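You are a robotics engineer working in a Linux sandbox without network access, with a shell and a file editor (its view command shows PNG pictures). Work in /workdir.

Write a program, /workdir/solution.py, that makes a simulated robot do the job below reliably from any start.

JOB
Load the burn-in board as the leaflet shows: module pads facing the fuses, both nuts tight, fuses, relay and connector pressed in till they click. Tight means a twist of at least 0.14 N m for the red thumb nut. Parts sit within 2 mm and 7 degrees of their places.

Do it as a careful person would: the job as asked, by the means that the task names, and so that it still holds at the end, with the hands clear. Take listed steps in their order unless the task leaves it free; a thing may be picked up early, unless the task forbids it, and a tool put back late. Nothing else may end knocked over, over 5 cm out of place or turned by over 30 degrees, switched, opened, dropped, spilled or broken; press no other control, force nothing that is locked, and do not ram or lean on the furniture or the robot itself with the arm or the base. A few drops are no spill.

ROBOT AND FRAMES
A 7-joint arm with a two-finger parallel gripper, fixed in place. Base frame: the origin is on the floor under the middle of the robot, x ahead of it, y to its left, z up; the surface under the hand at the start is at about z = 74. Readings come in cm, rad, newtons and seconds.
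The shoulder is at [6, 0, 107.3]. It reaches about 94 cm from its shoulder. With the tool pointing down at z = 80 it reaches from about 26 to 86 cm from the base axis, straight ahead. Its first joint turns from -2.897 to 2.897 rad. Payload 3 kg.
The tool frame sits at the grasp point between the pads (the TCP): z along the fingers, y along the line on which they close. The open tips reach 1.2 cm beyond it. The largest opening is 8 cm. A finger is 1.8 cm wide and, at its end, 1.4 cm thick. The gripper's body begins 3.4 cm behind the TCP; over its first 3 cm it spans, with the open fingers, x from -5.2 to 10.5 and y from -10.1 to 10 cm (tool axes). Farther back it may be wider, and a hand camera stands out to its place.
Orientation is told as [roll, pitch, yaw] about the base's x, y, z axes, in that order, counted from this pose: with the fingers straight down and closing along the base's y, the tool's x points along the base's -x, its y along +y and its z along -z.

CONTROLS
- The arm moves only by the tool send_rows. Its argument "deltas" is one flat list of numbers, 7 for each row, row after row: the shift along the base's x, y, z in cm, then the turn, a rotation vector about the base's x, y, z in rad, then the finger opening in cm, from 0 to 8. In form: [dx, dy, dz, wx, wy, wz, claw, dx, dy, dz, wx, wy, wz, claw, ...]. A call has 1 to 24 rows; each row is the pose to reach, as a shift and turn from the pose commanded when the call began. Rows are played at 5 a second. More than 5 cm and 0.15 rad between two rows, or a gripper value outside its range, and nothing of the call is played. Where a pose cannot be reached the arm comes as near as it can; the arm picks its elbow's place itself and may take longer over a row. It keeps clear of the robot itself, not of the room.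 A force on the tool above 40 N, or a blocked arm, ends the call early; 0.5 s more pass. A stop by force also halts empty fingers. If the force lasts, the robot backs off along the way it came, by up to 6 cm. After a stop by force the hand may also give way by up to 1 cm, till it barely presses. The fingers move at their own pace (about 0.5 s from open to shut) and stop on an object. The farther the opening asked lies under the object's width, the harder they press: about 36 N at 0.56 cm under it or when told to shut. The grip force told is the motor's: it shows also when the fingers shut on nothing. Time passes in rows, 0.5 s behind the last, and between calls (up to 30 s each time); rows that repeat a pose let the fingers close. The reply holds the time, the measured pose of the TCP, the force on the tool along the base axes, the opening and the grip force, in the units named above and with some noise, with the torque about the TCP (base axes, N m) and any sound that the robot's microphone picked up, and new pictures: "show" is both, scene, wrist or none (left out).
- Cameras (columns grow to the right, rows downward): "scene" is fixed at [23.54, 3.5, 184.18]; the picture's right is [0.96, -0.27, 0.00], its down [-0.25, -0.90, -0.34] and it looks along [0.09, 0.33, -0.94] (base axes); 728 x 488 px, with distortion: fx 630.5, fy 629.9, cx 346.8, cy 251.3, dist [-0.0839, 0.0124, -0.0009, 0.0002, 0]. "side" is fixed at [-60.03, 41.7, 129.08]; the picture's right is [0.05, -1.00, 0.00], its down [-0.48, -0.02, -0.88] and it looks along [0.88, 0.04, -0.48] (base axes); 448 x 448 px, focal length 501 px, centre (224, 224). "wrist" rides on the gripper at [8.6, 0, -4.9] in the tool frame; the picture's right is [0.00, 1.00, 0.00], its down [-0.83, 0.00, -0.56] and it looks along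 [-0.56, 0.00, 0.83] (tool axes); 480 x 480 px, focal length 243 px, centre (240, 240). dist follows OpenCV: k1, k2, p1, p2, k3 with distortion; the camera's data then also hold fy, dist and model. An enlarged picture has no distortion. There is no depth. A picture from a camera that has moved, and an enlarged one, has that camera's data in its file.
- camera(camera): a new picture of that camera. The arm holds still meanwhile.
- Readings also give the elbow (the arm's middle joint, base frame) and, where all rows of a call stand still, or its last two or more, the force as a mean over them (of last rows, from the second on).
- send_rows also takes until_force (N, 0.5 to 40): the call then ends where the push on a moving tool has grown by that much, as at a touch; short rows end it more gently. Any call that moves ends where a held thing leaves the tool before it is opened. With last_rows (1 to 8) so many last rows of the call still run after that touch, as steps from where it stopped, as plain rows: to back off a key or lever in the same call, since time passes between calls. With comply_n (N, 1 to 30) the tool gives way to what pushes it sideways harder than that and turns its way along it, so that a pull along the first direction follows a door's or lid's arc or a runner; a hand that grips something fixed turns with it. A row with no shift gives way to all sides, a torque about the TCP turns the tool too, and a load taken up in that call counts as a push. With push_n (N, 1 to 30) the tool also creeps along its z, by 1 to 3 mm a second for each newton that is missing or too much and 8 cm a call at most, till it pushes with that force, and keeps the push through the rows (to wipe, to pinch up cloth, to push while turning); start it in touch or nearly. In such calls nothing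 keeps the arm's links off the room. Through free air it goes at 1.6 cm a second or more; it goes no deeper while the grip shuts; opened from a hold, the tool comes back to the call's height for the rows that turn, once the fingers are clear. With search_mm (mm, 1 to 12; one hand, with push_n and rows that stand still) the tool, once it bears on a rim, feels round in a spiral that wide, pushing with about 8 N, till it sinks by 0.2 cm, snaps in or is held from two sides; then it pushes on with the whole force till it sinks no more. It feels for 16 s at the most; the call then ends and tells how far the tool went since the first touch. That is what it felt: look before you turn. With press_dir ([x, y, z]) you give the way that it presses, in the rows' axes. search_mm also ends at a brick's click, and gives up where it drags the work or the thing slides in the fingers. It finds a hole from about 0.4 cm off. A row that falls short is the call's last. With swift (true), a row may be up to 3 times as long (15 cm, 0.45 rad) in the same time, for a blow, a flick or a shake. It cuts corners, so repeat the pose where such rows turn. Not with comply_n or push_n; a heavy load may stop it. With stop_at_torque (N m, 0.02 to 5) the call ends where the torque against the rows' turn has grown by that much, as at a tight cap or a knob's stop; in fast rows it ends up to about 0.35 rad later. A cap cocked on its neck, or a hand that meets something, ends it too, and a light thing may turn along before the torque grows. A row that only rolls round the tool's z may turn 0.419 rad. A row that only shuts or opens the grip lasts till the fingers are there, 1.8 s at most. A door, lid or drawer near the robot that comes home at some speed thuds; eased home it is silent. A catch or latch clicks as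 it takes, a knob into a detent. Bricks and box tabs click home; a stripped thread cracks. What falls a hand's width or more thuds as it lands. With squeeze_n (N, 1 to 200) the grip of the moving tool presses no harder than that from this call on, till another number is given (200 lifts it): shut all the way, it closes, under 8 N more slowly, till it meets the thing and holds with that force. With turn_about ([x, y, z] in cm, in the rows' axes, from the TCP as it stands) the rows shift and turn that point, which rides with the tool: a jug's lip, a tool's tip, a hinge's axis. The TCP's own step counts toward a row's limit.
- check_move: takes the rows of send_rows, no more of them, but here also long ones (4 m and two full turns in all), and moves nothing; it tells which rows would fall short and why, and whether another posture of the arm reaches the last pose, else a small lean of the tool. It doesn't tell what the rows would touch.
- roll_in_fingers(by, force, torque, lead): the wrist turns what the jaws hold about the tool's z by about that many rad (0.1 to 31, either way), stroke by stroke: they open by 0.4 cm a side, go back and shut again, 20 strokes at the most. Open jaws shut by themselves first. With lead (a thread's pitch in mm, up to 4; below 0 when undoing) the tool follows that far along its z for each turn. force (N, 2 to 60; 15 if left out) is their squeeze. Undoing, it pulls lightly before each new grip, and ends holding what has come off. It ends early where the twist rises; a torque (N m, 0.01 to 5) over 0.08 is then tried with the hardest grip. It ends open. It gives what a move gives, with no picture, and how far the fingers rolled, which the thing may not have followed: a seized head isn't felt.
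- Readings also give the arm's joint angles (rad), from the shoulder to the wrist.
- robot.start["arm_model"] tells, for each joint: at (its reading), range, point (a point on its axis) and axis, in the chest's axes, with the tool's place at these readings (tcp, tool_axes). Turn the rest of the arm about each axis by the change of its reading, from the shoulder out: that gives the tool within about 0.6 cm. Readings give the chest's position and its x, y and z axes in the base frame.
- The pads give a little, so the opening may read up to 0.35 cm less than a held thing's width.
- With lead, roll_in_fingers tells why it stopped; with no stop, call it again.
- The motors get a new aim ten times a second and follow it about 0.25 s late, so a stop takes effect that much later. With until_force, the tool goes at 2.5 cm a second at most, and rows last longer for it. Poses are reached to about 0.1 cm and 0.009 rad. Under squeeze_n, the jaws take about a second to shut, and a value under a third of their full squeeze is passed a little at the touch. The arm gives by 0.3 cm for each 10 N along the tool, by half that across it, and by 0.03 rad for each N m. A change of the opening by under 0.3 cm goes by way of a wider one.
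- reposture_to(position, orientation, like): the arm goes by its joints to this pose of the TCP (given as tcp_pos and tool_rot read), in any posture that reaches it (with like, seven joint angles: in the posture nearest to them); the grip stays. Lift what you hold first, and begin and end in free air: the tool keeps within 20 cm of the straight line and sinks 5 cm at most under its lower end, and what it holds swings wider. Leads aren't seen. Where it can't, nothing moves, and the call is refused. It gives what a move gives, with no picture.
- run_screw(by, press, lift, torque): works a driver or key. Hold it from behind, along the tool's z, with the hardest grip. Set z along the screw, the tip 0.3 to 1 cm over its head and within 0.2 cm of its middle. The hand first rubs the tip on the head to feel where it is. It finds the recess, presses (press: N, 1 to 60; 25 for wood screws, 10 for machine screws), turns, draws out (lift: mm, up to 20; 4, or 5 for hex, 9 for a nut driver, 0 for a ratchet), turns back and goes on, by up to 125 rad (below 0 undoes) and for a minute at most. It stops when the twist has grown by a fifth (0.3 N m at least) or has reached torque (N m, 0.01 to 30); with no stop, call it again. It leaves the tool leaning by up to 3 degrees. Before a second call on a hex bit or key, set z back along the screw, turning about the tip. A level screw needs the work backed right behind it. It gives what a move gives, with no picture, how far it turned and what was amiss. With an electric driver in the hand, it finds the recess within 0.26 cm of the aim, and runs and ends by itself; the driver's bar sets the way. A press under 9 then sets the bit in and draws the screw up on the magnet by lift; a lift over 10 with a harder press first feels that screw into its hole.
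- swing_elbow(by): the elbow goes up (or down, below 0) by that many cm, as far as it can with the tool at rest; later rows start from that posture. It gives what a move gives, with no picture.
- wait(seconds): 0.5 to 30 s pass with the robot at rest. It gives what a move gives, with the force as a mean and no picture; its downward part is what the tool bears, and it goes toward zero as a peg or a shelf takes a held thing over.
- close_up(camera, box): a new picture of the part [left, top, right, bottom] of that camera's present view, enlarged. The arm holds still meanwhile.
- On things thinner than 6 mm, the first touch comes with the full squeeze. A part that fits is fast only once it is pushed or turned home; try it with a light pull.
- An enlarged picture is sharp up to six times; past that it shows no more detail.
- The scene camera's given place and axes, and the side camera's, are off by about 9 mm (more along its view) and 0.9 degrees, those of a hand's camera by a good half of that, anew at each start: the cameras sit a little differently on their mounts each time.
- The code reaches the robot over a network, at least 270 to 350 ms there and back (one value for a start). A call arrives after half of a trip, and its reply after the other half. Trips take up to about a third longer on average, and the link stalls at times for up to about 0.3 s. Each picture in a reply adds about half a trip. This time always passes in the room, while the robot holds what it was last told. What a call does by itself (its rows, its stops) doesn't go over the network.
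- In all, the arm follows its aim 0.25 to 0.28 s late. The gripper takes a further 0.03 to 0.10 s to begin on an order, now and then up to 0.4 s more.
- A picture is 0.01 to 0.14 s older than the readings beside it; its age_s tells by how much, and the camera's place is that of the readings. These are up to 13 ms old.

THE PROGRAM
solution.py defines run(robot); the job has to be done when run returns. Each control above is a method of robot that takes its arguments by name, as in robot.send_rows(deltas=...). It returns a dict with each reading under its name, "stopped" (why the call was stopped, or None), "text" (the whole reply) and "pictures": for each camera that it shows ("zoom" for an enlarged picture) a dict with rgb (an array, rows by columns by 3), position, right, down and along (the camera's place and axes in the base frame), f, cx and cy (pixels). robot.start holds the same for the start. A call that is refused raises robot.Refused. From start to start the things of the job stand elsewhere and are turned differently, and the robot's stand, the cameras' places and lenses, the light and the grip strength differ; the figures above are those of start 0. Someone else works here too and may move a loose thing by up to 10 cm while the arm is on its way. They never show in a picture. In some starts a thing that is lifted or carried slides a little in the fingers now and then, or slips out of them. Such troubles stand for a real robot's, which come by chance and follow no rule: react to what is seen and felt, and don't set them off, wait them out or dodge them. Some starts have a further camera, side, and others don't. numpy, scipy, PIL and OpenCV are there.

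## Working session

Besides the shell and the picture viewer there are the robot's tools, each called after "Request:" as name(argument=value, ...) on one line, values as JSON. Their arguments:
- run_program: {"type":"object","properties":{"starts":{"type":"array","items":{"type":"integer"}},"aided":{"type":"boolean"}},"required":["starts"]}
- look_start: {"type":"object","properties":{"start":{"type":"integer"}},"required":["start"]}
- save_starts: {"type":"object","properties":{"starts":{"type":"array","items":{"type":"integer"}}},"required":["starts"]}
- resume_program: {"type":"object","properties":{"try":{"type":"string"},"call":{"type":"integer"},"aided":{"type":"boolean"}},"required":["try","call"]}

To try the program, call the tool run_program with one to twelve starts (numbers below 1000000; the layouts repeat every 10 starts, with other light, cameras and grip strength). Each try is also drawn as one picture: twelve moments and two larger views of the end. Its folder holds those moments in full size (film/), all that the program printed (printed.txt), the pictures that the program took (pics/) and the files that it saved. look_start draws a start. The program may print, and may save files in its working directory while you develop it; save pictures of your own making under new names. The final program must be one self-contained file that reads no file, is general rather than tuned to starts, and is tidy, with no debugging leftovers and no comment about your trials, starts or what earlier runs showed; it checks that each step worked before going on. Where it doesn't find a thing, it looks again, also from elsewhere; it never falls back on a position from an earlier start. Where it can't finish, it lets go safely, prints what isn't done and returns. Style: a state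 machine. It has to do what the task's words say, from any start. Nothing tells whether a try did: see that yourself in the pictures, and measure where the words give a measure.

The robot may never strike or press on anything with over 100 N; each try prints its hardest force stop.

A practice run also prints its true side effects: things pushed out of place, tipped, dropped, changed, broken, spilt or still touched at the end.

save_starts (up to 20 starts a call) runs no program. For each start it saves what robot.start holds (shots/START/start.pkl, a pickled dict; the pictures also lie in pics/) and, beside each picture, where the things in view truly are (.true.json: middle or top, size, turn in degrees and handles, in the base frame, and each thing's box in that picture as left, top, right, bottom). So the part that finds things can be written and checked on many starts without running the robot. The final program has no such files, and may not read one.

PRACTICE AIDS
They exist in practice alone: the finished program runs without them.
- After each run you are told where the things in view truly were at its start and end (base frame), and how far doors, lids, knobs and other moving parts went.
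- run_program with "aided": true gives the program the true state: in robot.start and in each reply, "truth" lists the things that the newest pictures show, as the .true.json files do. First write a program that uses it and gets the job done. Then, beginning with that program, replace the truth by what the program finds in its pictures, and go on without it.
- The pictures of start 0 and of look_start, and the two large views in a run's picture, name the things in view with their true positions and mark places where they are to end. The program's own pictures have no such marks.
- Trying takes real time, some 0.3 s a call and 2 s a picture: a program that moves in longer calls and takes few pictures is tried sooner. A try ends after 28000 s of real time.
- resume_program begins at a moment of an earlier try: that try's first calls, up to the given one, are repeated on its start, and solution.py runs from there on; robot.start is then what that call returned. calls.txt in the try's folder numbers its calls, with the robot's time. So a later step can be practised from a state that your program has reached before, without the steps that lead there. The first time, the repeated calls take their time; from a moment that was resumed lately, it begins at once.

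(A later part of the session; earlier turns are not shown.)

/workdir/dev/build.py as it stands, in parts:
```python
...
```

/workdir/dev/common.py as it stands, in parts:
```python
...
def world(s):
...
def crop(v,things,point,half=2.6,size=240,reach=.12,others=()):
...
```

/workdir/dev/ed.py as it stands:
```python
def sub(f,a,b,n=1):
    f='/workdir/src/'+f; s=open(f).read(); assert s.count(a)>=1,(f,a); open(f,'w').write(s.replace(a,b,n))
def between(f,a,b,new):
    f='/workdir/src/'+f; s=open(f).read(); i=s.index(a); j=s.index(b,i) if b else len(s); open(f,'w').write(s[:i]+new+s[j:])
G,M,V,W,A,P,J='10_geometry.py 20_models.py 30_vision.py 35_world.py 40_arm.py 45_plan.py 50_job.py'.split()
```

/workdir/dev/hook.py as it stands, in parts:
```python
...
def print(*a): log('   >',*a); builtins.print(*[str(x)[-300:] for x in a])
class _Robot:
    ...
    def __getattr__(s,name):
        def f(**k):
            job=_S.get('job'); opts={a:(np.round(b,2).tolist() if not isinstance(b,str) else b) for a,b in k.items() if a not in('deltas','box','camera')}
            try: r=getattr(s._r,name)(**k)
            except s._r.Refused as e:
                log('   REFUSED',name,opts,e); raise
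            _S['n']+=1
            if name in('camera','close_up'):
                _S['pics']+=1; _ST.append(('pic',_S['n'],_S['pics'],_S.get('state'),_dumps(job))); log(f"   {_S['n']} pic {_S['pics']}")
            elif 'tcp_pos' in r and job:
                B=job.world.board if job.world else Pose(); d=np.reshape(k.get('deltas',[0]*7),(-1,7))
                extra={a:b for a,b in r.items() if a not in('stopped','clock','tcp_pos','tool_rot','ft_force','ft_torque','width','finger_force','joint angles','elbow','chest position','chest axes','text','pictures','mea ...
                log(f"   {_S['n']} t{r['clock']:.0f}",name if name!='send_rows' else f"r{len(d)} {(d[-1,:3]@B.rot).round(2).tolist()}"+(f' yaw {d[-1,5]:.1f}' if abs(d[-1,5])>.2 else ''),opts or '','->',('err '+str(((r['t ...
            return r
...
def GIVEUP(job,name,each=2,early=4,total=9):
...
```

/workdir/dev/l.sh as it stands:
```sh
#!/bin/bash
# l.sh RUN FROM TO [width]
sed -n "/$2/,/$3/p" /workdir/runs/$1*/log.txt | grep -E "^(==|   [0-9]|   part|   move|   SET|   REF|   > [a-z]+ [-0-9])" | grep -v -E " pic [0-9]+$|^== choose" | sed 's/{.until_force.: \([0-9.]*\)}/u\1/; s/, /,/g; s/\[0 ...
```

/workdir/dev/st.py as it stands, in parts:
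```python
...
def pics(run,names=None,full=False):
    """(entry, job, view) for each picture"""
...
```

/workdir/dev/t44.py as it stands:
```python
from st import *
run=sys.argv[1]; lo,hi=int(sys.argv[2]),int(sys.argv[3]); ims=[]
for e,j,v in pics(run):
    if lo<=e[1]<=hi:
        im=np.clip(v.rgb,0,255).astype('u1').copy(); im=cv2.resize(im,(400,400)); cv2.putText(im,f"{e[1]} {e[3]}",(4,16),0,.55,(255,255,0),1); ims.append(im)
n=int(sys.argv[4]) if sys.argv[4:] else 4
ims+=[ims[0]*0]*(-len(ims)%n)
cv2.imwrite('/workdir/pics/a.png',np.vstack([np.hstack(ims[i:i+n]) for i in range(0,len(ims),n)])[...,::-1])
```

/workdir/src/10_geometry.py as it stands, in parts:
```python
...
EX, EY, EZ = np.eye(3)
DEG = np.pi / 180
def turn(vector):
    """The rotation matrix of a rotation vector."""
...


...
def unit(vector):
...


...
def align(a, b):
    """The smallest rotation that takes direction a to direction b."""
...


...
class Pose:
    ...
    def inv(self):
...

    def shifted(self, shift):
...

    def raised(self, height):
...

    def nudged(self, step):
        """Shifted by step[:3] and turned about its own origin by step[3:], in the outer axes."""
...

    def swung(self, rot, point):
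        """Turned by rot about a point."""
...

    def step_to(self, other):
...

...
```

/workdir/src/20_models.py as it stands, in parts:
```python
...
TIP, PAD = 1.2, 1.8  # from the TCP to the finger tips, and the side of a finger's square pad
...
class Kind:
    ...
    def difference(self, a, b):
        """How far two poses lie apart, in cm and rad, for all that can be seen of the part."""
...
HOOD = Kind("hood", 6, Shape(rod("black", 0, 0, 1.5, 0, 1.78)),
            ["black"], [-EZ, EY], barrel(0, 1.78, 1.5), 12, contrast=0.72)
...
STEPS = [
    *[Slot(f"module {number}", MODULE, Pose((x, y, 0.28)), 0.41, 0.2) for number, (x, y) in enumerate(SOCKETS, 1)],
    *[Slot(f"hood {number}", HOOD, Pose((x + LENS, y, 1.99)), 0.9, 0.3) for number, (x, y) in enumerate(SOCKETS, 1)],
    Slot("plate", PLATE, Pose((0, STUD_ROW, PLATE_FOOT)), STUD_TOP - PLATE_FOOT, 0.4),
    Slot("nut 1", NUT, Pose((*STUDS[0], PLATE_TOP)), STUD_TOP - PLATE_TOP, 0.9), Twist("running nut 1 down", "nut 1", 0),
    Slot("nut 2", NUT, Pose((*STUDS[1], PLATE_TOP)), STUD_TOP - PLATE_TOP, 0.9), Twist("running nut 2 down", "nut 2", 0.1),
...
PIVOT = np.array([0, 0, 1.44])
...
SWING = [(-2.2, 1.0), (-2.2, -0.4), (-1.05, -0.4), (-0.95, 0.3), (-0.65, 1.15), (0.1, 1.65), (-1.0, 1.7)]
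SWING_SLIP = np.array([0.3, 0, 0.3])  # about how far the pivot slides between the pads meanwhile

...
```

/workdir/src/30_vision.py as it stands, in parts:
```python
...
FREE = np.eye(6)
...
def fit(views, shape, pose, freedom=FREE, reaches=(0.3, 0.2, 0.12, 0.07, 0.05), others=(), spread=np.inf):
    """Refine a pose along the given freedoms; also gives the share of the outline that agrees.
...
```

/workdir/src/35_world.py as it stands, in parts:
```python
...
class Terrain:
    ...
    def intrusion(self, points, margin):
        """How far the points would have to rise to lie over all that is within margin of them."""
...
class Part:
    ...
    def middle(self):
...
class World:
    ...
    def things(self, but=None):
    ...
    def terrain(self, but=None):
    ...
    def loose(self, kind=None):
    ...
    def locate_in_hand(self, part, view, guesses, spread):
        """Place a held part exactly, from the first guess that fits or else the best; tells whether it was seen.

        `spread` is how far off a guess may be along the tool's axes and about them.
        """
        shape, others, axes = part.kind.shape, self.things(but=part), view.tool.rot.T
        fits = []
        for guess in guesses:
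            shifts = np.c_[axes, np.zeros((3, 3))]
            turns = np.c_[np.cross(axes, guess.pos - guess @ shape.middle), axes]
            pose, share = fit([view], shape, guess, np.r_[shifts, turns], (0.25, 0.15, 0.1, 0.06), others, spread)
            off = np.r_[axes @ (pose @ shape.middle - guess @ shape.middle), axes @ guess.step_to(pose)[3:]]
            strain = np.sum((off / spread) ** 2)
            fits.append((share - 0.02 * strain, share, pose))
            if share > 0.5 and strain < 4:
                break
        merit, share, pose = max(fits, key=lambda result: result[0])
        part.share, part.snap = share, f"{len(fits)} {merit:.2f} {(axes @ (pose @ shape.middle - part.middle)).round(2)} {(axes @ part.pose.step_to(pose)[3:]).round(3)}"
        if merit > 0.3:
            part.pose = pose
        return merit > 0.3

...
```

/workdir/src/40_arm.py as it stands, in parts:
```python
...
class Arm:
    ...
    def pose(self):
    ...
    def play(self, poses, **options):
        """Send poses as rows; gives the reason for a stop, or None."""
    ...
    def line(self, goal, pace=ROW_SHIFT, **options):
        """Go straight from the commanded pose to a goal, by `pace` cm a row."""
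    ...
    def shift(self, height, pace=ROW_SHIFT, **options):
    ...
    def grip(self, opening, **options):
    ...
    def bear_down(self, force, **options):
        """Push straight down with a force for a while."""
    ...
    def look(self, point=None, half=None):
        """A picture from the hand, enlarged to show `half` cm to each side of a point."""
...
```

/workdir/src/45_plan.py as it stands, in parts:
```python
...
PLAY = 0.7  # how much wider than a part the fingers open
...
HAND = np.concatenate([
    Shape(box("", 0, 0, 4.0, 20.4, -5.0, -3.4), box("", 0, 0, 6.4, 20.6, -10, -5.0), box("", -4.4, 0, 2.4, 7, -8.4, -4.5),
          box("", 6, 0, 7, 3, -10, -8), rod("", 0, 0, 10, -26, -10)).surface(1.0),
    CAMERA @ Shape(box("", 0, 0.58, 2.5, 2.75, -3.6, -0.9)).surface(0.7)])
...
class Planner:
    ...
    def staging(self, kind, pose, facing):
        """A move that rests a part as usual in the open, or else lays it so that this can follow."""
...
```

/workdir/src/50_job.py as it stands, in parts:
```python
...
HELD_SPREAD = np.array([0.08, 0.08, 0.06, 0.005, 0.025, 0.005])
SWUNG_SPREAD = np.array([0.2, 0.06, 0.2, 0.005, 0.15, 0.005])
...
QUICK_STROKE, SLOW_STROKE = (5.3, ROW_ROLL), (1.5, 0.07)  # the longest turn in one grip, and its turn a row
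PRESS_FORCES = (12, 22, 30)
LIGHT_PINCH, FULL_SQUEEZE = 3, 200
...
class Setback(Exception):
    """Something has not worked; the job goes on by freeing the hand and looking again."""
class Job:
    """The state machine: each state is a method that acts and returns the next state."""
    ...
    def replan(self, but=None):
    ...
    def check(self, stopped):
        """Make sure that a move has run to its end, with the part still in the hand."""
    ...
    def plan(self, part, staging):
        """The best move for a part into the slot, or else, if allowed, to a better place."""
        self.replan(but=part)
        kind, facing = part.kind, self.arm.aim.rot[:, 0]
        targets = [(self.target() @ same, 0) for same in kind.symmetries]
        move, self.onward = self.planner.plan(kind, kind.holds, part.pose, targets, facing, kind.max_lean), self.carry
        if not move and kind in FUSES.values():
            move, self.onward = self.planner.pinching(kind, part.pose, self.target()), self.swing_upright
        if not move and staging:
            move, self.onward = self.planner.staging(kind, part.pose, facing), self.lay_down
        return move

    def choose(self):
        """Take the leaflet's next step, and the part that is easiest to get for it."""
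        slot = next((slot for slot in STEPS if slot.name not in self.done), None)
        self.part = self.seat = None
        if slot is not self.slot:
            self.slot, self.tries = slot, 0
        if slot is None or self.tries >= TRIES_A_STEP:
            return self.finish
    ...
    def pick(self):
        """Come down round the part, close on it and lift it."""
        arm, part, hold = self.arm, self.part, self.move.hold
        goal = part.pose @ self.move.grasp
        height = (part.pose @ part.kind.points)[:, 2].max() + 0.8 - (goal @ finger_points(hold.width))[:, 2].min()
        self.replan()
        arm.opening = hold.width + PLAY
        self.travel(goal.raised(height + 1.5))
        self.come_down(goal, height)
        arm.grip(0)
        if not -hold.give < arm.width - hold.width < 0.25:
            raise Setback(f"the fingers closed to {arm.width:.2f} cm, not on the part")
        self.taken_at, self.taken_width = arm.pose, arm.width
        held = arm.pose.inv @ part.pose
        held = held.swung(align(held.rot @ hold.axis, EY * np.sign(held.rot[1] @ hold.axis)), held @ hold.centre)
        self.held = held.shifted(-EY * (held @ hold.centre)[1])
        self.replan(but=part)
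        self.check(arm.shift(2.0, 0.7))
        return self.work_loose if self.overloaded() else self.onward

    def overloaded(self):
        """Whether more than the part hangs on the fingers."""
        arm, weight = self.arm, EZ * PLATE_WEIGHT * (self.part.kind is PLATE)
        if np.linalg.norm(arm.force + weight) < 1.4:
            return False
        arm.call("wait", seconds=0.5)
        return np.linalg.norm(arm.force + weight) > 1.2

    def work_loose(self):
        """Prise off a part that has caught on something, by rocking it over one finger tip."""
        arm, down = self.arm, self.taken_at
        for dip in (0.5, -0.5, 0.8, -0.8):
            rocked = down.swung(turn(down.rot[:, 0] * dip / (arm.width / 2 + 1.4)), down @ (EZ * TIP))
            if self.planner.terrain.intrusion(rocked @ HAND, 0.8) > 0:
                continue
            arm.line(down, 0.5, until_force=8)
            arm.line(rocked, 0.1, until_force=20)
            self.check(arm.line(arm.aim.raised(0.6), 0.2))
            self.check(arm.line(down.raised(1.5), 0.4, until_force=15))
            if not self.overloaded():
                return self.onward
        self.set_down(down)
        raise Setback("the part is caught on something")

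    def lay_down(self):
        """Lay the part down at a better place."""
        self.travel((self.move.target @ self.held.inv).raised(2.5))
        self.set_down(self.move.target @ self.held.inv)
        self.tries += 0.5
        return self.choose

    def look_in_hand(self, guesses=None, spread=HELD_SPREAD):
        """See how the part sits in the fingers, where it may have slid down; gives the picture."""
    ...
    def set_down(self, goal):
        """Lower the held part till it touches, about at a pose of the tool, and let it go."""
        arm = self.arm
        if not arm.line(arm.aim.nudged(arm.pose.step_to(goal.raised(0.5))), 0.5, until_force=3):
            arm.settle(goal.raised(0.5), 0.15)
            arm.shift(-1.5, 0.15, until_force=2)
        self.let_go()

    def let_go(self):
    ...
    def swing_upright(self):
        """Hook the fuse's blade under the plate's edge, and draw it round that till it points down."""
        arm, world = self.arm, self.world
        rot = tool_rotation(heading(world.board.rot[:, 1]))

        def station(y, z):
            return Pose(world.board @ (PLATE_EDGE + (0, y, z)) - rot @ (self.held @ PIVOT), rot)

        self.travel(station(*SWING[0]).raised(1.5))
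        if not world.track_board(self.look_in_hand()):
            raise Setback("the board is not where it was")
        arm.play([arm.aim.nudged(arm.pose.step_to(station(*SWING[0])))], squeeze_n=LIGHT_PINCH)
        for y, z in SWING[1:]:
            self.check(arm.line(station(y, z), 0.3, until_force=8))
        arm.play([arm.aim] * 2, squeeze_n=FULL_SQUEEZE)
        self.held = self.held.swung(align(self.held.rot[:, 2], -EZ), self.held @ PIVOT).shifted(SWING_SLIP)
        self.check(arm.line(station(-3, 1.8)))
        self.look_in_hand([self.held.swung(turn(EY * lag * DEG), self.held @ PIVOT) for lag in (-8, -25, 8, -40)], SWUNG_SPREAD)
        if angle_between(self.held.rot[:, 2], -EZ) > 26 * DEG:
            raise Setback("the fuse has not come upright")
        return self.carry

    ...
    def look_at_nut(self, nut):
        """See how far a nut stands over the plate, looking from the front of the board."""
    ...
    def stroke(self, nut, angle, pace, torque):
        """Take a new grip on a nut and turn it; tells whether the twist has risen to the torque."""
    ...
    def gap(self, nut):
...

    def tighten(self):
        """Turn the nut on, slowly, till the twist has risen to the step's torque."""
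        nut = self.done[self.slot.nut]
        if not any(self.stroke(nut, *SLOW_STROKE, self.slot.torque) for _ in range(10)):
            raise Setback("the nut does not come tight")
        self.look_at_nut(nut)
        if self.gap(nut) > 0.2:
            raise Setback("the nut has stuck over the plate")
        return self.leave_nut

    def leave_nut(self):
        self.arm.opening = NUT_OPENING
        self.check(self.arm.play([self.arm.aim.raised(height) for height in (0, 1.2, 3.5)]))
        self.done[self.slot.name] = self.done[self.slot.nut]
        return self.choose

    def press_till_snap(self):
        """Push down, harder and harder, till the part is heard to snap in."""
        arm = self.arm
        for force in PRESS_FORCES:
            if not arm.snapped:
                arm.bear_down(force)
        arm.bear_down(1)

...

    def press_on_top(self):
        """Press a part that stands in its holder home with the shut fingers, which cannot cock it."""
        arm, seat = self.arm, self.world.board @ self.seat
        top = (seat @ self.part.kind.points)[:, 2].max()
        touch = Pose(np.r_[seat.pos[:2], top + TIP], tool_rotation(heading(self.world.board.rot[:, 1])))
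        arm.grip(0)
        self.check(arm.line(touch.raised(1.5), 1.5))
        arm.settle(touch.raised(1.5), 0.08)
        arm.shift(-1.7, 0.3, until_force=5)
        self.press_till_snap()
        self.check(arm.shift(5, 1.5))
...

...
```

View /workdir/pics/a.png

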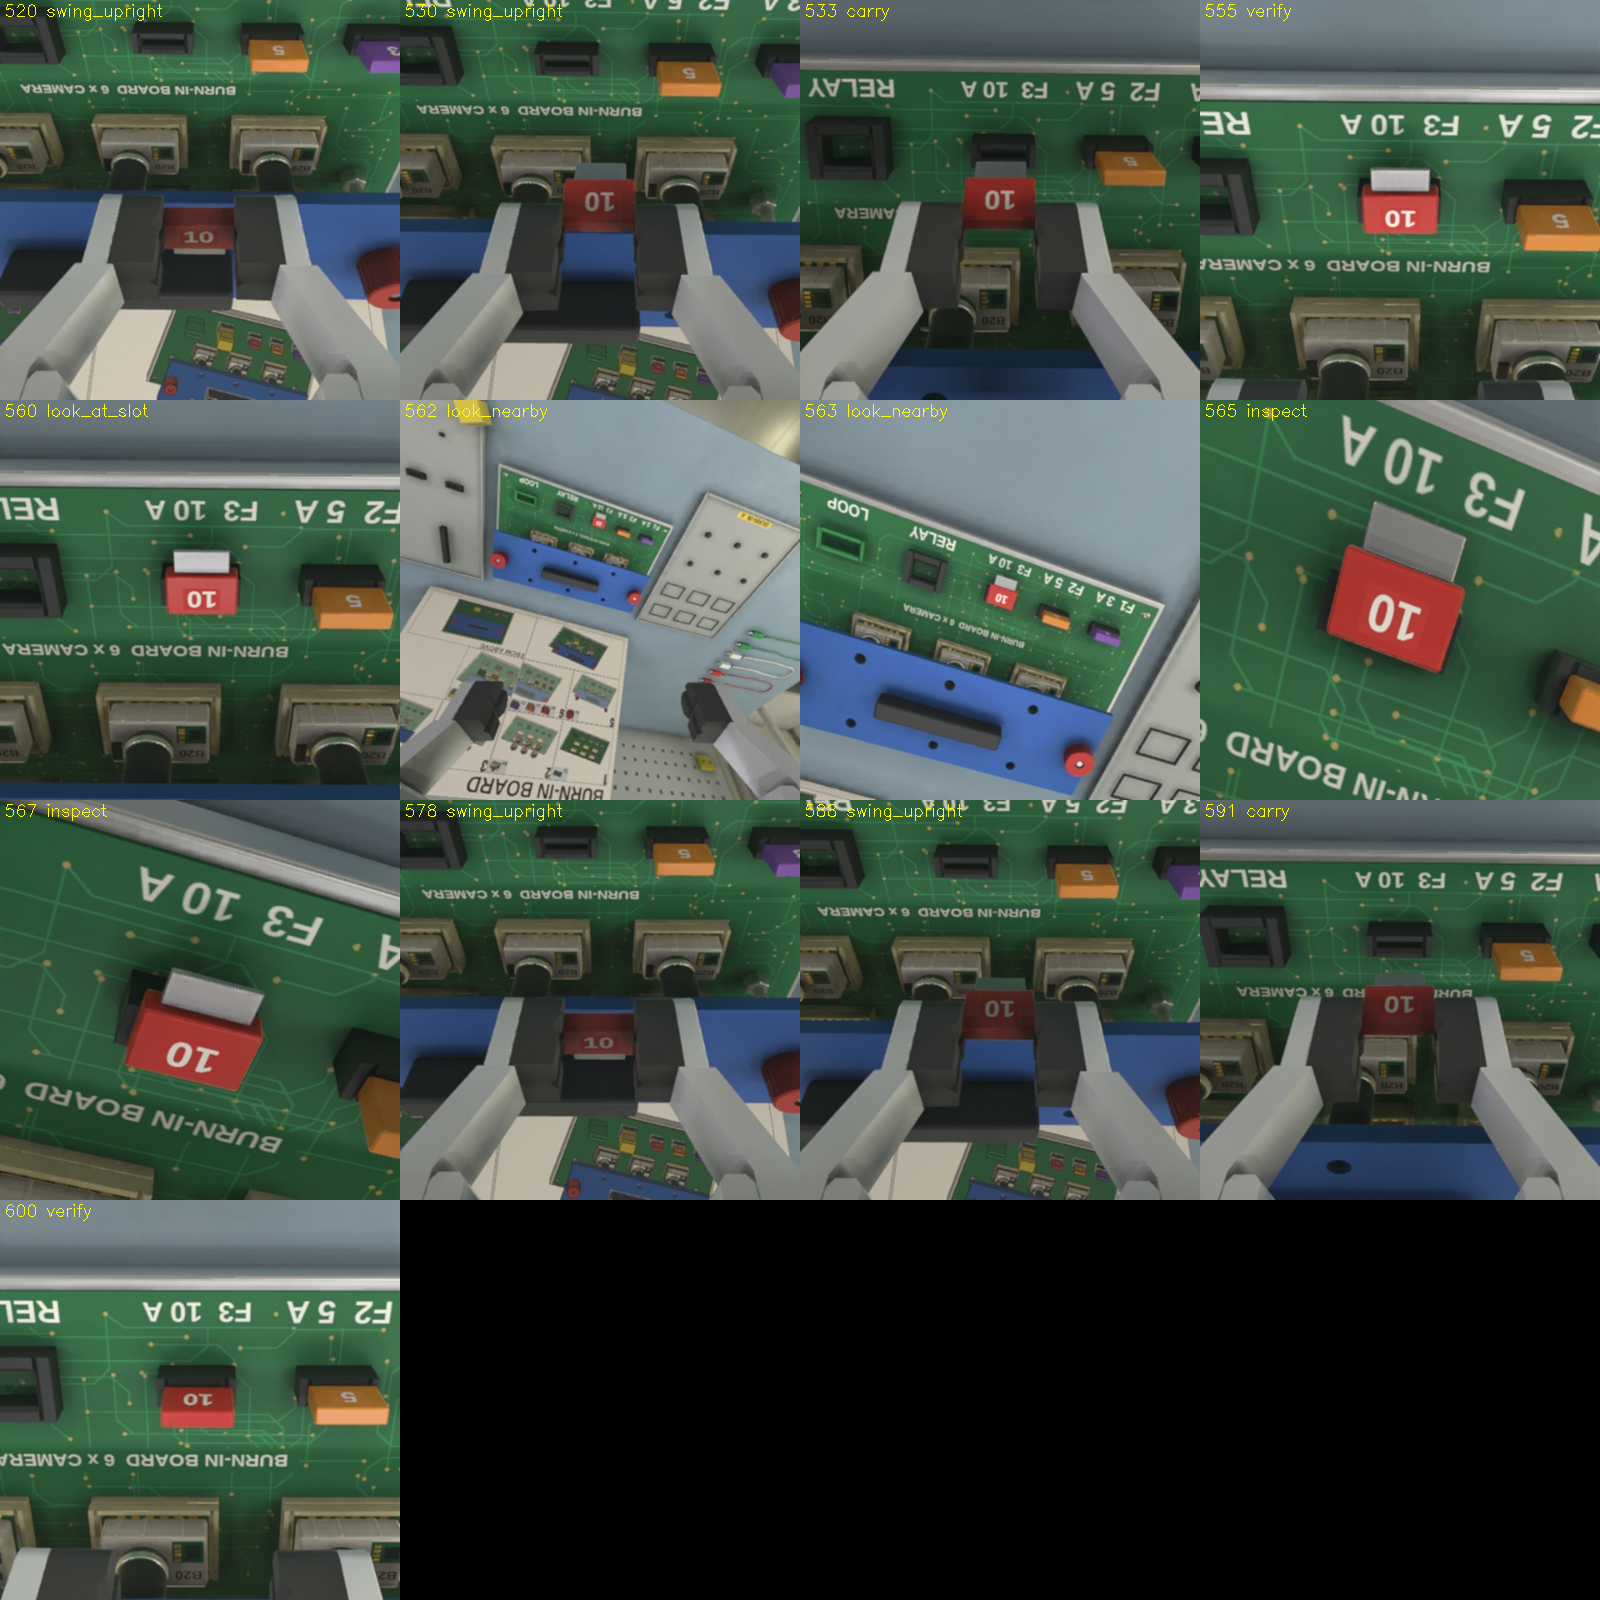

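```bash
cd /workdir; cd dev; cat > t45.py <<'E'
from st import *
ims=[]
for run in sys.argv[1:]:
  P=list(pics(run,['swing_upright']))
  for (e0,j0,v0),(e,j,v) in zip(P,P[1:]):
    if not 8<=e[1]-e0[1]<=12: continue
    p=j.part; k=p.kind; O=j.world.things(but=p); ax=v.tool.rot.T; R=[]
    held=j.held
    up=held.swung(align(held.rot[:,2],-EZ),held@PIVOT)
    for a in range(-60,41,10):
      for dx,dz in ((0,0),(.25,0),(-.25,0),(0,.25),(0,-.25)):
        g=v.tool@up.swung(turn(EY*a*DEG),up@PIVOT).shifted((dx,0,dz))
        fr=np.r_[np.c_[ax,np.zeros((3,3))],np.c_[np.cross(ax,g.pos-g@k.shape.middle),ax]]
        q,s=fit([v],k.shape,g,fr,(.25,.15,.1,.06),O,SWUNG_SPREAD*(2,1,2,1,2,1))
        h=v.tool.inv@q; R.append((round(s,2),round(np.arctan2(-h.rot[0,2],-h.rot[2,2])/DEG),(h@PIVOT).round(2).tolist(),q))
    R.sort(key=lambda r:-r[0]); 
    print(run,e[1],k.name,'before',(j0.held@PIVOT).round(2),'blade dir',(-j0.held.rot[:,2]).round(1),[r[:3] for r in R[:1]],[r[:2] for r in R[1:8]])
    ims.append(crop(v,[(k.shape,R[0][3])],R[0][3]@k.shape.middle,2.2,300))
ims+=[ims[0]*0]*(-len(ims)%4)
cv2.imwrite('/workdir/pics/a.png',np.vstack([np.hstack(ims[i:i+4]) for i in range(0,len(ims),4)])[...,::-1])
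E
python3 t45.py 020 024
```

```text
024 431 purple fuse before [-0.51 -0.    1.  ] blade dir [-1.  0.  0.] [(0.96, 1, [-0.01, -0.01, 1.3])] [(0.95, 0), (0.95, 1), (0.95, 1), (0.95, 1), (0.95, 1), (0.95, 1), (0.95, 1)]
024 480 orange fuse before [-0.51  0.    0.98] blade dir [-1. -0. -0.] [(0.91, -7, [-0.16, -0.0, 1.32])] [(0.91, -7), (0.9, -7), (0.9, -7), (0.9, -7), (0.89, -7), (0.88, -8), (0.88, -8)]
024 530 red fuse before [-0.56  0.    1.07] blade dir [-1. -0.  0.] [(0.97, 3, [-0.11, -0.01, 1.38])] [(0.96, 2), (0.96, 3), (0.96, 2), (0.96, 3), (0.96, 3), (0.96, 3), (0.96, 3)]
024 588 red fuse before [-0.51  0.    0.92] blade dir [-1. -0.  0.] [(0.9, -12, [-0.24, 0.0, 1.17])] [(0.9, -11), (0.9, -12), (0.89, -11), (0.89, -12), (0.88, -11), (0.88, -12), (0.88, -11)]
```

View /workdir/pics/a.png

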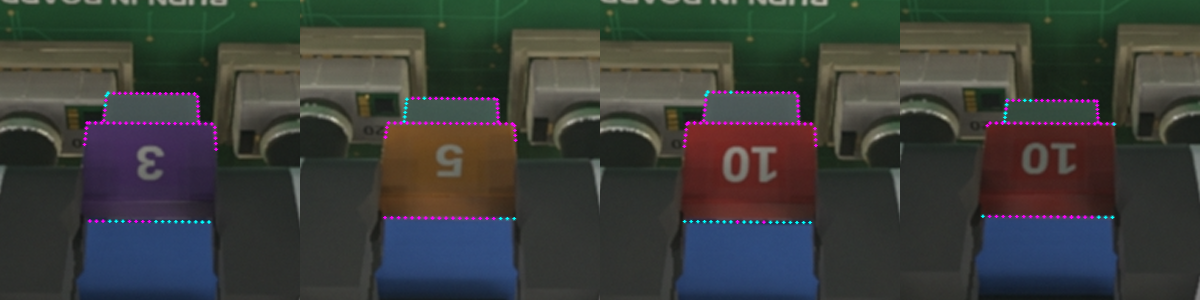

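```bash
cd /workdir; grep -H "passed its limit" runs/*/log.txt | cut -c1-330; cd dev; cat > t46.py <<'E'
from st import *
for run in sys.argv[1:]:
  out=[]
  for e,j,v in pics(run,['carry']):
    p=j.part; W=j.world; shape=p.kind.shape; others=W.things(but=p); axes=v.tool.rot.T; down=unit(EZ-j.arm.pose.rot[2]); R=[]
    for sl in (0,.3,.6,.9):
        g=v.tool@j.held.shifted(down*sl); fr=np.r_[np.c_[axes,np.zeros((3,3))],np.c_[np.cross(axes,g.pos-g@shape.middle),axes]]
        q,s=fit([v],shape,g,fr,(.25,.15,.1,.06),others,HELD_SPREAD)
        off=np.r_[axes@(q@shape.middle-g@shape.middle),axes@g.step_to(q)[3:]]; st=np.sum((off/HELD_SPREAD)**2); R.append((s-.02*st,s,st,q))
    b=max(range(4),key=lambda i:R[i][0])
    out.append(f"{p.kind.name[:3]} {R[0][1]:.2f}/{R[0][2]:.1f}"+(f" BEST{b} {R[b][1]:.2f}/{R[b][2]:.1f} d{p.kind.difference(R[0][3],R[b][3])[0]:.2f}" if b else ''))
  print(run,' | '.join(out))
E
python3 t46.py 019 020 024
```

```text
runs/013_start1/log.txt:   239 t236 r6 [-15.57, -11.97, 0.8]  -> [-6.53, -4.72, 3.33] F [0.2, 0.4, 0.7] w 7.93 stopped in row 4: the force on the tool passed its limit at 40 N (the readings are from after the stop) {'stops so far': '1, the hardest at 40 N'}
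runs/013_start1/log.txt:   SETBACK stopped in row 4: the force on the tool passed its limit at 40 N (the readings are from after the stop); the commanded pose is now the measured one
runs/019_start38/log.txt:   249 t462 r6 [0.0, 0.0, 4.0] {'until_force': 10} -> [-26.56, 8.89, 2.33] F [-0.1, 0.7, -0.4] w 0.0 stopped in row 1: the force on the tool passed its limit at 40 N (the readings are from after the stop) {'stops so far': '1, the hardest at 40 N'}
runs/023_start36/log.txt:   263 t447 r5 [0.0, 0.0, 0.0] {'push_n': 8, 'press_dir': [0, 0, -1], 'search_mm': 4} -> err [0.01, 0.02, 0.03] F [0.7, -2.6, 6.2] w 2.13 stopped in row 5: the force on the tool passed its limit at 40 N (the readings are from after the stop) {'the tool went since the first touch': [-0.11, 0.06, -0.3]}
runs/024_start40/log.txt:   407 t813 r11 [0.0, 0.0, -1.5] {'until_force': 2} -> [47.83, -14.11, -0.23] F [0.9, -0.1, -1.1] w 1.77 stopped in row 6: the force on the tool passed its limit at 40 N (the readings are from after the stop) 
019 mod 0.65/0.3 | mod 0.66/0.5 | mod 0.70/0.6 | mod 0.73/0.4 | mod 0.68/0.2 | mod 0.71/0.2 | hoo 0.97/0.2 | hoo 0.94/0.2 | hoo 0.86/0.4 | hoo 0.85/0.3 | hoo 0.75/1.8 | pla 0.64/0.7 | nut 0.96/0.2 | nut 0.99/0.4
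020 79/3.3 | hoo 1.00/0.3 | hoo 1.00/3.6 | hoo 1.00/0.2 | hoo 1.00/0.2 | hoo 0.90/1.6 | pla 0.59/1.2 | nut 0.96/0.2 | nut 0.99/0.2 | pur 0.27/6.6 BEST2 0.63/1.0 d0.68 | ora 0.26/2.2 BEST2 0.88/5.4 d0.56 | red 0.33/1.2 BEST2 0.57/0.1 d0.58 | red 0.34/0.2 BEST2 0.58/0.2 d0.56 | rel 0.94/0.5 | con 0.91/1.8
024  | mod 0.63/0.8 | mod 0.68/0.1 | mod 0.56/0.2 | mod 0.69/0.1 | mod 0.58/0.2 | hoo 0.97/6.7 | hoo 0.97/0.8 | hoo 1.00/4.0 | hoo 0.94/0.2 | hoo 0.88/0.3 | hoo 1.00/0.5 | pla 0.60/0.3 | nut 0.99/0.7 | nut 0.96/0.5 | pur 0.84/0.1 | ora 0.99/0.0 | red 0.55/0.3 | red 0.94/0.0 | rel 0.83/0.5 | con 0.82/0.1
```

```bash
cd /workdir/dev && python3 - <<'E'
from ed import *
sub(W,'''        """Place a held part exactly, from the first guess that fits or else the best; tells whether it was seen.
''','''        """Place a held part exactly, from the best of some guesses; tells whether it was seen.
''')
sub(W,'''            if share > 0.5 and strain < 4:
                break
''','')
sub(J,'''        self.look_in_hand([self.held.swung(turn(EY * lag * DEG), self.held @ PIVOT) for lag in (-8, -25, 8, -40)], SWUNG_SPREAD)
''','''        self.look_in_hand([self.held.swung(turn(EY * lag * DEG), self.held @ PIVOT).shifted(EZ * slide)
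                           for lag in range(-45, 16, 10) for slide in (0, 0.2)], SWUNG_SPREAD)
''')
sub(M,'SWING_SLIP = np.array([0.3, 0, 0.3])','SWING_SLIP = np.array([0.35, 0, 0.25])')
sub(J,'arm.shift(-1.5, 0.15, until_force=2)','arm.shift(-1.5, 0.1, until_force=2)')
between(J,'    def press_till_snap','    def press_on_top','''    def press_till_snap(self, home):
        """Push down, harder and harder, till the part is heard to snap in or the tool sinks past a pose."""
        arm = self.arm
        for force in PRESS_FORCES:
            if not arm.snapped and arm.pose.pos[2] > home.pos[2] - 0.2:
                arm.bear_down(force)
        arm.bear_down(1)

    def press(self):
        """Press the held part home."""
        self.press_till_snap(self.seated)
        self.let_go()
        return self.verify if self.arm.snapped else self.look_at_slot

''')
sub(J,'''        arm.shift(-1.7, 0.3, until_force=5)
        self.press_till_snap()''','''        arm.shift(-1.7, 0.3, until_force=5)
        self.press_till_snap(touch)''')
between(J,'    def tighten(self)','    def leave_nut','''    def tighten(self):
        """Turn the nut on, slowly, till the twist has risen to the step's torque and stays there."""
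        nut, torque = self.done[self.slot.nut], self.slot.torque
        if not any(self.stroke(nut, *SLOW_STROKE, torque) and self.draw_up(torque) for _ in range(10)):
            raise Setback("the nut does not come tight")
        self.look_at_nut(nut)
        if self.gap(nut) > 0.2:
            raise Setback("the nut has stuck over the plate")
        return self.leave_nut

    def draw_up(self, torque):
        """Turn a gripped nut by small steps; tells whether the twist, read at rest, reaches the torque."""
        for _ in range(15):
            self.check(self.arm.play([self.arm.aim.nudged(-NUT_STEP * FREE[5])]))
            if self.arm.reading["ft_torque"][2] >= torque:
                return True
        return False

''')
sub(J,'PRESS_FORCES =','NUT_STEP = 0.025  # rad between two readings of the twist\nPRESS_FORCES =')
between(J,'        self.taken_at, self.taken_width = arm.pose, arm.width\n','    def overloaded','''        self.replan(but=part)
        self.close_on_part()
        self.check(arm.shift(2.0, 0.7))
        return self.work_loose if self.overloaded() else self.onward

    def close_on_part(self):
        """Shut the fingers, which draws the part to their middle."""
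        arm, hold = self.arm, self.move.hold
        arm.grip(0)
        if not -hold.give < arm.width - hold.width < 0.25:
            raise Setback(f"the fingers closed to {arm.width:.2f} cm, not on the part")
        self.taken_at, self.taken_width = arm.pose, arm.width
        held = arm.pose.inv @ self.part.pose
        held = held.swung(align(held.rot @ hold.axis, EY * np.sign(held.rot[1] @ hold.axis)), held @ hold.centre)
        self.held = held.shifted(-EY * (held @ hold.centre)[1])

''')
sub(J,'''        arm.grip(0)
        if not -hold.give < arm.width - hold.width < 0.25:
            raise Setback(f"the fingers closed to {arm.width:.2f} cm, not on the part")
        self.replan(but=part)''','''        self.replan(but=part)''')
between(J,'    def work_loose','    def lay_down','''    def work_loose(self):
        """Prise off a part that has caught on its tray: take it at its foot, and rock it over one finger tip."""
        arm = self.arm
        for side in (1, -1):
            arm.line(self.taken_at, 0.5, until_force=8)
            self.held = None
            arm.grip(self.move.hold.width + PLAY)
            arm.shift(-0.8, 0.1, until_force=2)
            self.close_on_part()
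            down = self.taken_at
            rocked = down.swung(turn(down.rot[:, 0] * side * PRISE_ANGLE), down @ (0, side * (arm.width / 2 + 1.4), TIP))
            if self.planner.terrain.intrusion(rocked @ HAND, 0.8) < 0:
                self.check(arm.line(rocked, 0.06, push_n=8, press_dir=[0, 0, -1]))
                self.check(arm.shift(0.8, 0.3))
                self.check(arm.line(down.raised(2), 0.5))
                if not self.overloaded():
                    return self.onward
        self.set_down(self.taken_at)
        raise Setback("the part is caught on something")

''')
sub(J,'PRESS_FORCES =','PRISE_ANGLE = 0.3\nPRESS_FORCES =')
E
python3 - <<'E'
import numpy as np,cv2
R=cv2.Rodrigues(np.array([.3,0,0]))[0]; p=np.array([0,2.15,1.2]); print('foot in tool frame after rocking about +x, pivot +y:',p+R@(np.array([0,0,1.2])-p))
E
sed -n '/def pick/,/def lay_down/p' ../src/50_job.py; dev=/workdir/dev; $dev/l.sh 019 "== inspect.*hood 6" "== recover" 150 | head -50; cat x_drop.py | head -30
```

```text
foot in tool frame after rocking about +x, pivot +y: [0.         0.09602655 0.56463156]
    def pick(self):
        """Come down round the part, close on it and lift it."""
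        arm, part, hold = self.arm, self.part, self.move.hold
        goal = part.pose @ self.move.grasp
        height = (part.pose @ part.kind.points)[:, 2].max() + 0.8 - (goal @ finger_points(hold.width))[:, 2].min()
        self.replan()
        arm.opening = hold.width + PLAY
        self.travel(goal.raised(height + 1.5))
        self.come_down(goal, height)
        self.replan(but=part)
        self.close_on_part()
        self.check(arm.shift(2.0, 0.7))
        return self.work_loose if self.overloaded() else self.onward

    def close_on_part(self):
        """Shut the fingers, which draws the part to their middle."""
        arm, hold = self.arm, self.move.hold
        arm.grip(0)
        if not -hold.give < arm.width - hold.width < 0.25:
            raise Setback(f"the fingers closed to {arm.width:.2f} cm, not on the part")
        self.taken_at, self.taken_width = arm.pose, arm.width
        held = arm.pose.inv @ self.part.pose
        held = held.swung(align(held.rot @ hold.axis, EY * np.sign(held.rot[1] @ hold.axis)), held @ hold.centre)
        self.held = held.shifted(-EY * (held @ hold.centre)[1])

    def overloaded(self):
        """Whether more than the part hangs on the fingers."""
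        arm, weight = self.arm, EZ * PLATE_WEIGHT * (self.part.kind is PLATE)
        if np.linalg.norm(arm.force + weight) < 1.4:
            return False
        arm.call("wait", seconds=0.5)
        return np.linalg.norm(arm.force + weight) > 1.2

    def work_loose(self):
        """Prise off a part that has caught on its tray: take it at its foot, and rock it over one finger tip."""
        arm = self.arm
        for side in (1, -1):
            arm.line(self.taken_at, 0.5, until_force=8)
            self.held = None
            arm.grip(self.move.hold.width + PLAY)
            arm.shift(-0.8, 0.1, until_force=2)
            self.close_on_part()
            down = self.taken_at
            rocked = down.swung(turn(down.rot[:, 0] * side * PRISE_ANGLE), down @ (0, side * (arm.width / 2 + 1.4), TIP))
            if self.planner.terrain.intrusion(rocked @ HAND, 0.8) < 0:
                self.check(arm.line(rocked, 0.06, push_n=8, press_dir=[0, 0, -1]))
                self.check(arm.shift(0.8, 0.3))
                self.check(arm.line(down.raised(2), 0.5))
                if not self.overloaded():
                    return self.onward
        self.set_down(self.taken_at)
        raise Setback("the part is caught on something")

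    def lay_down(self):
== inspect @325 hood 6 w721
 t584 r9 [-29.09,15.1,1.79] yaw 0.5 [-29.16,14.69,11.08] F [-0.2,0.9,0.6] w 8.01 {'stops so far': '1,the hardest at 40 N'}
 t586 r3 [3.15,-6.22,-5.03] [-25.94,8.5,5.98] F [-0.0,0.7,0.4] w 8.01 {'stops so far': '1,the hardest at 40 N'}
 part [-23.68,3.3,6.51] tilt 46.0 share 0.47 6.68 0.767
 move carry cost 0.88 lean [37,9] area 0.77 tool [-23.51,2.99,6.92] [6.1,0.19,3.42]
== pick @329 hood 6 w729
 t590 r8 [2.42,-5.56,5.45] [-23.47,2.94,11.37] F [-0.6,0.3,0.3] w 2.23 {'stops so far': '1,the hardest at 40 N'}
 t592 r2 [-0.01,0.02,-1.48] [-23.47,3.0,9.84] F [-0.2,-0.6,-0.1] w 2.23 {'stops so far': '1,the hardest at 40 N'}
 t594 r6 [z-2.62] u4 [-23.5,2.93,7.35] F [0.5,0.5,-1.2] w 2.23 {'stops so far': '1,the hardest at 40 N'}
 t595 r3 [z-0.48] u3 [-23.5,2.93,6.79] F [0.0,-0.4,-0.1] w 2.23 {'stops so far': '1,the hardest at 40 N'}
 t596 r1 [-23.5,2.93,6.8] F [-0.0,0.2,0.0] w 0.01 {'stops so far': '1,the hardest at 40 N'}
 SETBACK the fingers closed to 0.01 cm,not on the part
 > hood 6: the fingers closed to 0.01 cm,not on the part
== recover @334 hood 6 w735
== inspect @368 hood 6 w813
 t658 r16 [-61.76,15.56,-18.54] [-27.16,15.3,10.42] F [-0.0,0.6,0.3] w 7.96 {'stops so far': '1,the hardest at 40 N'}
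 t660 r3 [2.94,-6.39,-4.98] [-24.33,8.88,5.45] F [-0.1,-0.4,0.0] w 7.96 {'stops so far': '1,the hardest at 40 N'}
 part [-24.2,8.64,0.18] tilt 50.9 share 0.8 0.35 0.683
 move carry cost 1.01 lean [48,3] area 0.57 tool [-24.42,8.64,1.25] [6.1,-0.55,3.73]
== pick @372 hood 6 w828
 t667 r20 [-0.13,-0.2,-0.42] yaw 1.1 [-24.49,8.59,5.12] F [0.5,-0.3,-1.2] w 2.2 {'stops so far': '1,the hardest at 40 N'}
 t668 r2 [0.02,0.01,-1.52] [-24.42,8.64,3.6] F [-0.3,-0.6,0.4] w 2.2 {'stops so far': '1,the hardest at 40 N'}
 t670 r5 [z-2.05] u4 [-24.49,8.7,1.61] F [0.9,0.6,0.0] w 2.2 {'stops so far': '1,the hardest at 40 N'}
 t671 r3 [z-0.41] u3 [-24.49,8.71,1.23] F [0.7,-0.6,0.9] w 2.2 {'stops so far': '1,the hardest at 40 N'}
 t672 r1 [-24.46,8.7,1.26] F [-0.1,-0.0,0.4] w 1.39 {'stops so far': '1,the hardest at 40 N'}
 t674 r3 [z2.0] [-24.53,8.68,2.5] F [0.1,0.6,0.9] w 0.0 the held thing left the tool {'stops so far': '1,the hardest at 40 N'}
 SETBACK the part has slipped out of the fingers
 > hood 6: the part has slipped out of the fingers
== recover @378 hood 6 w841
_STATES.append('drop')
_R=np.random.default_rng(SEED if 'SEED' in globals() else 1); _D={}
_carry,_swing,_choose,_inspect=Job.carry,Job.swing_upright,Job.choose,Job.inspect
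def _wanted(job):
    k=job.slot.name; n=2 if job.slot.kind in (PLATE,NUT,RELAY,CONNECTOR) or k in('module 4','module 6','hood 1','hood 4','hood 6') else 1
    if _D.get(k,0)>=n or k=='module 1': return False
    _D[k]=_D.get(k,0)+1; return True
def carry(self): return self.drop if _wanted(self) else _carry(self)
def swing_upright(self):
    if _wanted(self): return self.drop
    self.done[self.slot.name]=self.part
    self.move=self.planner.staging(self.part.kind,self.arm.pose@self.held,EX) and self.move
    spot=next(self.planner.spots()); rot=self.arm.aim.rot
    goal=Pose(spot+(self.taken_at.pos-self.world.ground.floor(self.taken_at.pos))*EZ,rot)
    self.travel(goal.raised(3)); self.set_down(goal); self.world.install(self.part)
    return self.choose
def choose(self):
    for s in STEPS:
        if isinstance(s,Twist): self.done.setdefault(s.name,None)
    slot=next((s for s in STEPS if s.name not in self.done),None)
    if slot and not self.world.loose(slot.kind):
        p=Part(slot.kind,self.world.board@slot.pose); self.done[slot.name]=p
        if slot.kind is MODULE: self.done[slot.name.replace('module','hood')]=p
        return self.choose
    return _choose(self)
def inspect(self):
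    try: return _inspect(self)
    except Setback as e:
        log('   LOST',e); self.part.installed=True; self.world.ground=self.world.lay_ground(); return self.choose
_NAMES={'module':'module','hood':'hood','plate':'plate','nut':'nut','relay':'relay','connector':'connector'}
```

```bash
cd /workdir/dev && cat > x_jam.py <<'E'
_choose,_plan=Job.choose,Job.plan
def choose(self):
    if not _S.get('jam'):
        _S['jam']=1; self.slot=STEPS[6]; self.move=None
        self.part=min(self.world.loose(HOOD),key=lambda p:np.linalg.norm(p.middle-(26.5,61.2,75.5))); return self.inspect
    _S['jam']=2; return _choose(self)
def plan(self,part,staging):
    if _S['jam']==1:
        self.replan(but=part); self.onward=self.lay_down; return self.planner.staging(part.kind,part.pose,self.arm.aim.rot[:,0])
    return _plan(self,part,staging)
_over=Job.overloaded
def overloaded(self):
    r=_over(self)
    if _S['jam']==1: self.arm.look(self.arm.pose@(0,0,1.5),4)
    return r
Job.choose,Job.plan,Job.overloaded=choose,plan,overloaded
def STOP(job,name): return (_S.get('jam')==1 and name=='recover') or GIVEUP(job,name,each=2,early=4,total=9)
E
sed -i "s/if _S\['state'\] in('run_down','tighten','reach_nut') else ())/if _S['state'] in('run_down','tighten','reach_nut') else ('T',r['ft_torque']) if _S['state']=='work_loose' else ())/; s/if _S\['state'\] in('insert','tighten','press') and job.held/if _S['state'] in('insert','press') and job.held/" hook.py; cd ..; python3 dev/build.py dev/x_jam.py
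```

```text
(no output)
```

Request:
run_program(starts=[48])

```text
start 48: the program ran to its end; ended at 89 s after 52 calls; force stops 0; side effects: none; picture: runs/025_start48/film.png
truly, at the start (base frame, cm): camera module middle [30.8, 72.3, 75.3], turned -130.0 degrees; lens hood middle [26.5, 61.2, 75.5], turned -153.0 degrees; camera module middle [13.8, 44.6, 75.8], turned -177.0 degrees; lens hood middle [30.1, 21.2, 74.9], turned -5.0 degrees; camera module middle [54.1, 38.1, 75.3], turned -46.0 degrees; lens hood middle [14.0, 33.2, 74.9], turned 34.0 degrees; camera module middle [8.2, 64.4, 75.3], turned 50.0 degrees; lens hood middle [14.9, 37.7, 74.9], turned 149.0 degrees; camera module middle [20.3, 71.1, 75.3], turned 28.0 degrees; lens hood middle [17.8, 35.9, 74.9], turned 65.0 degrees; camera module middle [21.7, 30.1, 75.3], turned -109.0 degrees; lens hood middle [7.2, 43.7, 74.9], turned -38.0 degrees; hold-down plate middle [71.5, 21.5, 76.0], turned 56.0 degrees; red thumb nut middle [54.4, 19.8, 75.2], turned -13.0 degrees; red thumb nut middle [43.5, 6.5, 74.7], turned -33.0 degrees; purple blade fuse middle [33.6, 17.2, 74.3], turned 73.0 degrees
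truly, at the end (base frame, cm): camera module middle [30.8, 72.3, 75.3], turned -130.0 degrees; lens hood middle [26.2, 59.5, 75.4], turned -156.0 degrees; camera module middle [13.4, 44.2, 75.8], turned 177.0 degrees; lens hood middle [30.1, 21.2, 74.9], turned -5.0 degrees; camera module middle [54.1, 38.1, 75.3], turned -46.0 degrees; lens hood middle [14.0, 33.2, 74.9], turned 34.0 degrees; camera module middle [8.2, 64.4, 75.3], turned 50.0 degrees; lens hood middle [13.7, 36.7, 74.9], turned 144.0 degrees; camera module middle [20.3, 71.1, 75.3], turned 28.0 degrees; lens hood middle [17.8, 35.9, 74.9], turned 65.0 degrees; camera module middle [21.7, 30.1, 75.3], turned -109.0 degrees; lens hood middle [7.2, 43.7, 74.9], turned -38.0 degrees; hold-down plate middle [71.5, 21.5, 76.0], turned 56.0 degrees; red thumb nut middle [54.4, 19.8, 75.2], turned -13.0 degrees; red thumb nut middle [43.5, 6.5, 74.7], turned -33.0 degrees; purple blade fuse middle [33.6, 17.2, 74.3], turned 73.0 degrees
hood 1: the part has slipped out of the fingers
real 108 sim 89.2 calls 52 pics 24 done 0
```

```bash
cd /workdir && sed -n '/== inspect/,$p' runs/025*/log.txt | cut -c1-230; cd dev; python3 t44.py 025 30 60
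```

```text
== inspect @33 hood 1 w67
   34 t63 r16 [-57.51, 15.11, -27.45] yaw 0.5  -> [-29.53, 15.07, 10.52] F [0.3, -0.3, -0.9] w 8.03  
   35 pic 22
   36 t65 r3 [3.09, -6.22, -4.97]  -> [-26.24, 8.91, 5.59] F [0.8, 0.7, 0.8] w 8.03  
   37 pic 23
   part [-26.51, 8.98, -0.03] tilt 0.0 share 0.74 0.05 0.011
   move lay_down cost 3.0 lean [0, 0] area 0.52 tool [-26.51, 8.98, 0.98] [-40.02, -17.04, 0.48]
== pick @37 hood 1 w80
   38 t68 r2 [-0.11, 0.01, -1.26]  -> [-26.5, 8.93, 4.35] F [0.7, -0.0, -0.7] w 2.18  
   39 t69 r2 [-0.0, 0.01, -1.5]  -> [-26.46, 9.01, 2.97] F [0.1, 0.5, 0.8] w 2.18  
   40 t71 r4 [0.0, 0.0, -1.69] {'until_force': 4} -> [-26.42, 9.06, 1.25] F [0.2, -0.1, 0.3] w 2.18  
   41 t72 r2 [0.0, 0.0, -0.32] {'until_force': 3} -> [-26.46, 9.06, 0.94] F [0.6, -0.3, 0.1] w 2.18  
   42 t74 r1 [0.0, 0.0, 0.0]  -> [-26.49, 9.03, 0.96] F [-0.6, -1.0, 0.1] w 1.41  
   43 t75 r3 [0.0, 0.0, 2.0]  -> [-26.55, 8.99, 2.87] F [-0.4, -1.1, -2.8] w 1.41  
   44 t76 wait {'seconds': 0.5} -> [-26.53, 9.01, 2.86] F [-0.3, -1.6, -3.1] w 1.41  
   45 pic 24
== work_loose @45 hood 1 w92
   46 t78 r4 [0.04, 0.03, -1.9] {'until_force': 8} -> [-26.41, 9.15, 1.01] F [0.4, 0.7, -2.7] w 1.44 T [0.05, 0.05, 0.0]  
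   47 t80 r1 [0.0, 0.0, 0.0]  -> [-26.41, 9.14, 1.04] F [0.1, 0.5, -0.7] w 2.22 T [-0.01, -0.01, -0.02]  
   48 t81 r8 [0.0, 0.0, -0.8] {'until_force': 2} -> [-26.39, 9.12, 0.67] F [0.6, 0.2, 0.0] w 2.23 T [0.0, -0.04, -0.04] stopped in row 5: TOUCH 
   49 t83 r1 [0.0, 0.0, 0.0]  -> [-26.48, 9.11, 0.68] F [0.8, 0.7, 0.6] w 1.47 T [0.05, 0.16, -0.03]  
   50 t86 r14 [-0.48, -0.23, 0.59] {'push_n': 8, 'press_dir': [0, 0, -1]} -> [-26.98, 9.09, 0.93] F [1.3, 3.8, 6.6] w 1.69 T [0.08, 0.08, 0.07]  
   51 t88 r3 [0.0, 0.0, 0.8]  -> [-26.9, 8.88, 1.4] F [-1.7, -3.7, 5.8] w 1.56 T [-0.3, 0.49, -0.23]  
   52 t89 r3 [0.49, 0.03, 0.95]  -> [-26.47, 8.97, 1.8] F [3.7, 1.0, 1.9] w 0.0 T [0.09, 0.32, 0.0] stopped in row 3: the held thing left the tool 
   SETBACK the part has slipped out of the fingers
   > hood 1: the part has slipped out of the fingers
== recover @52 hood 1 w108
   > real 108 sim 89.2 calls 52 pics 24 done 0
```

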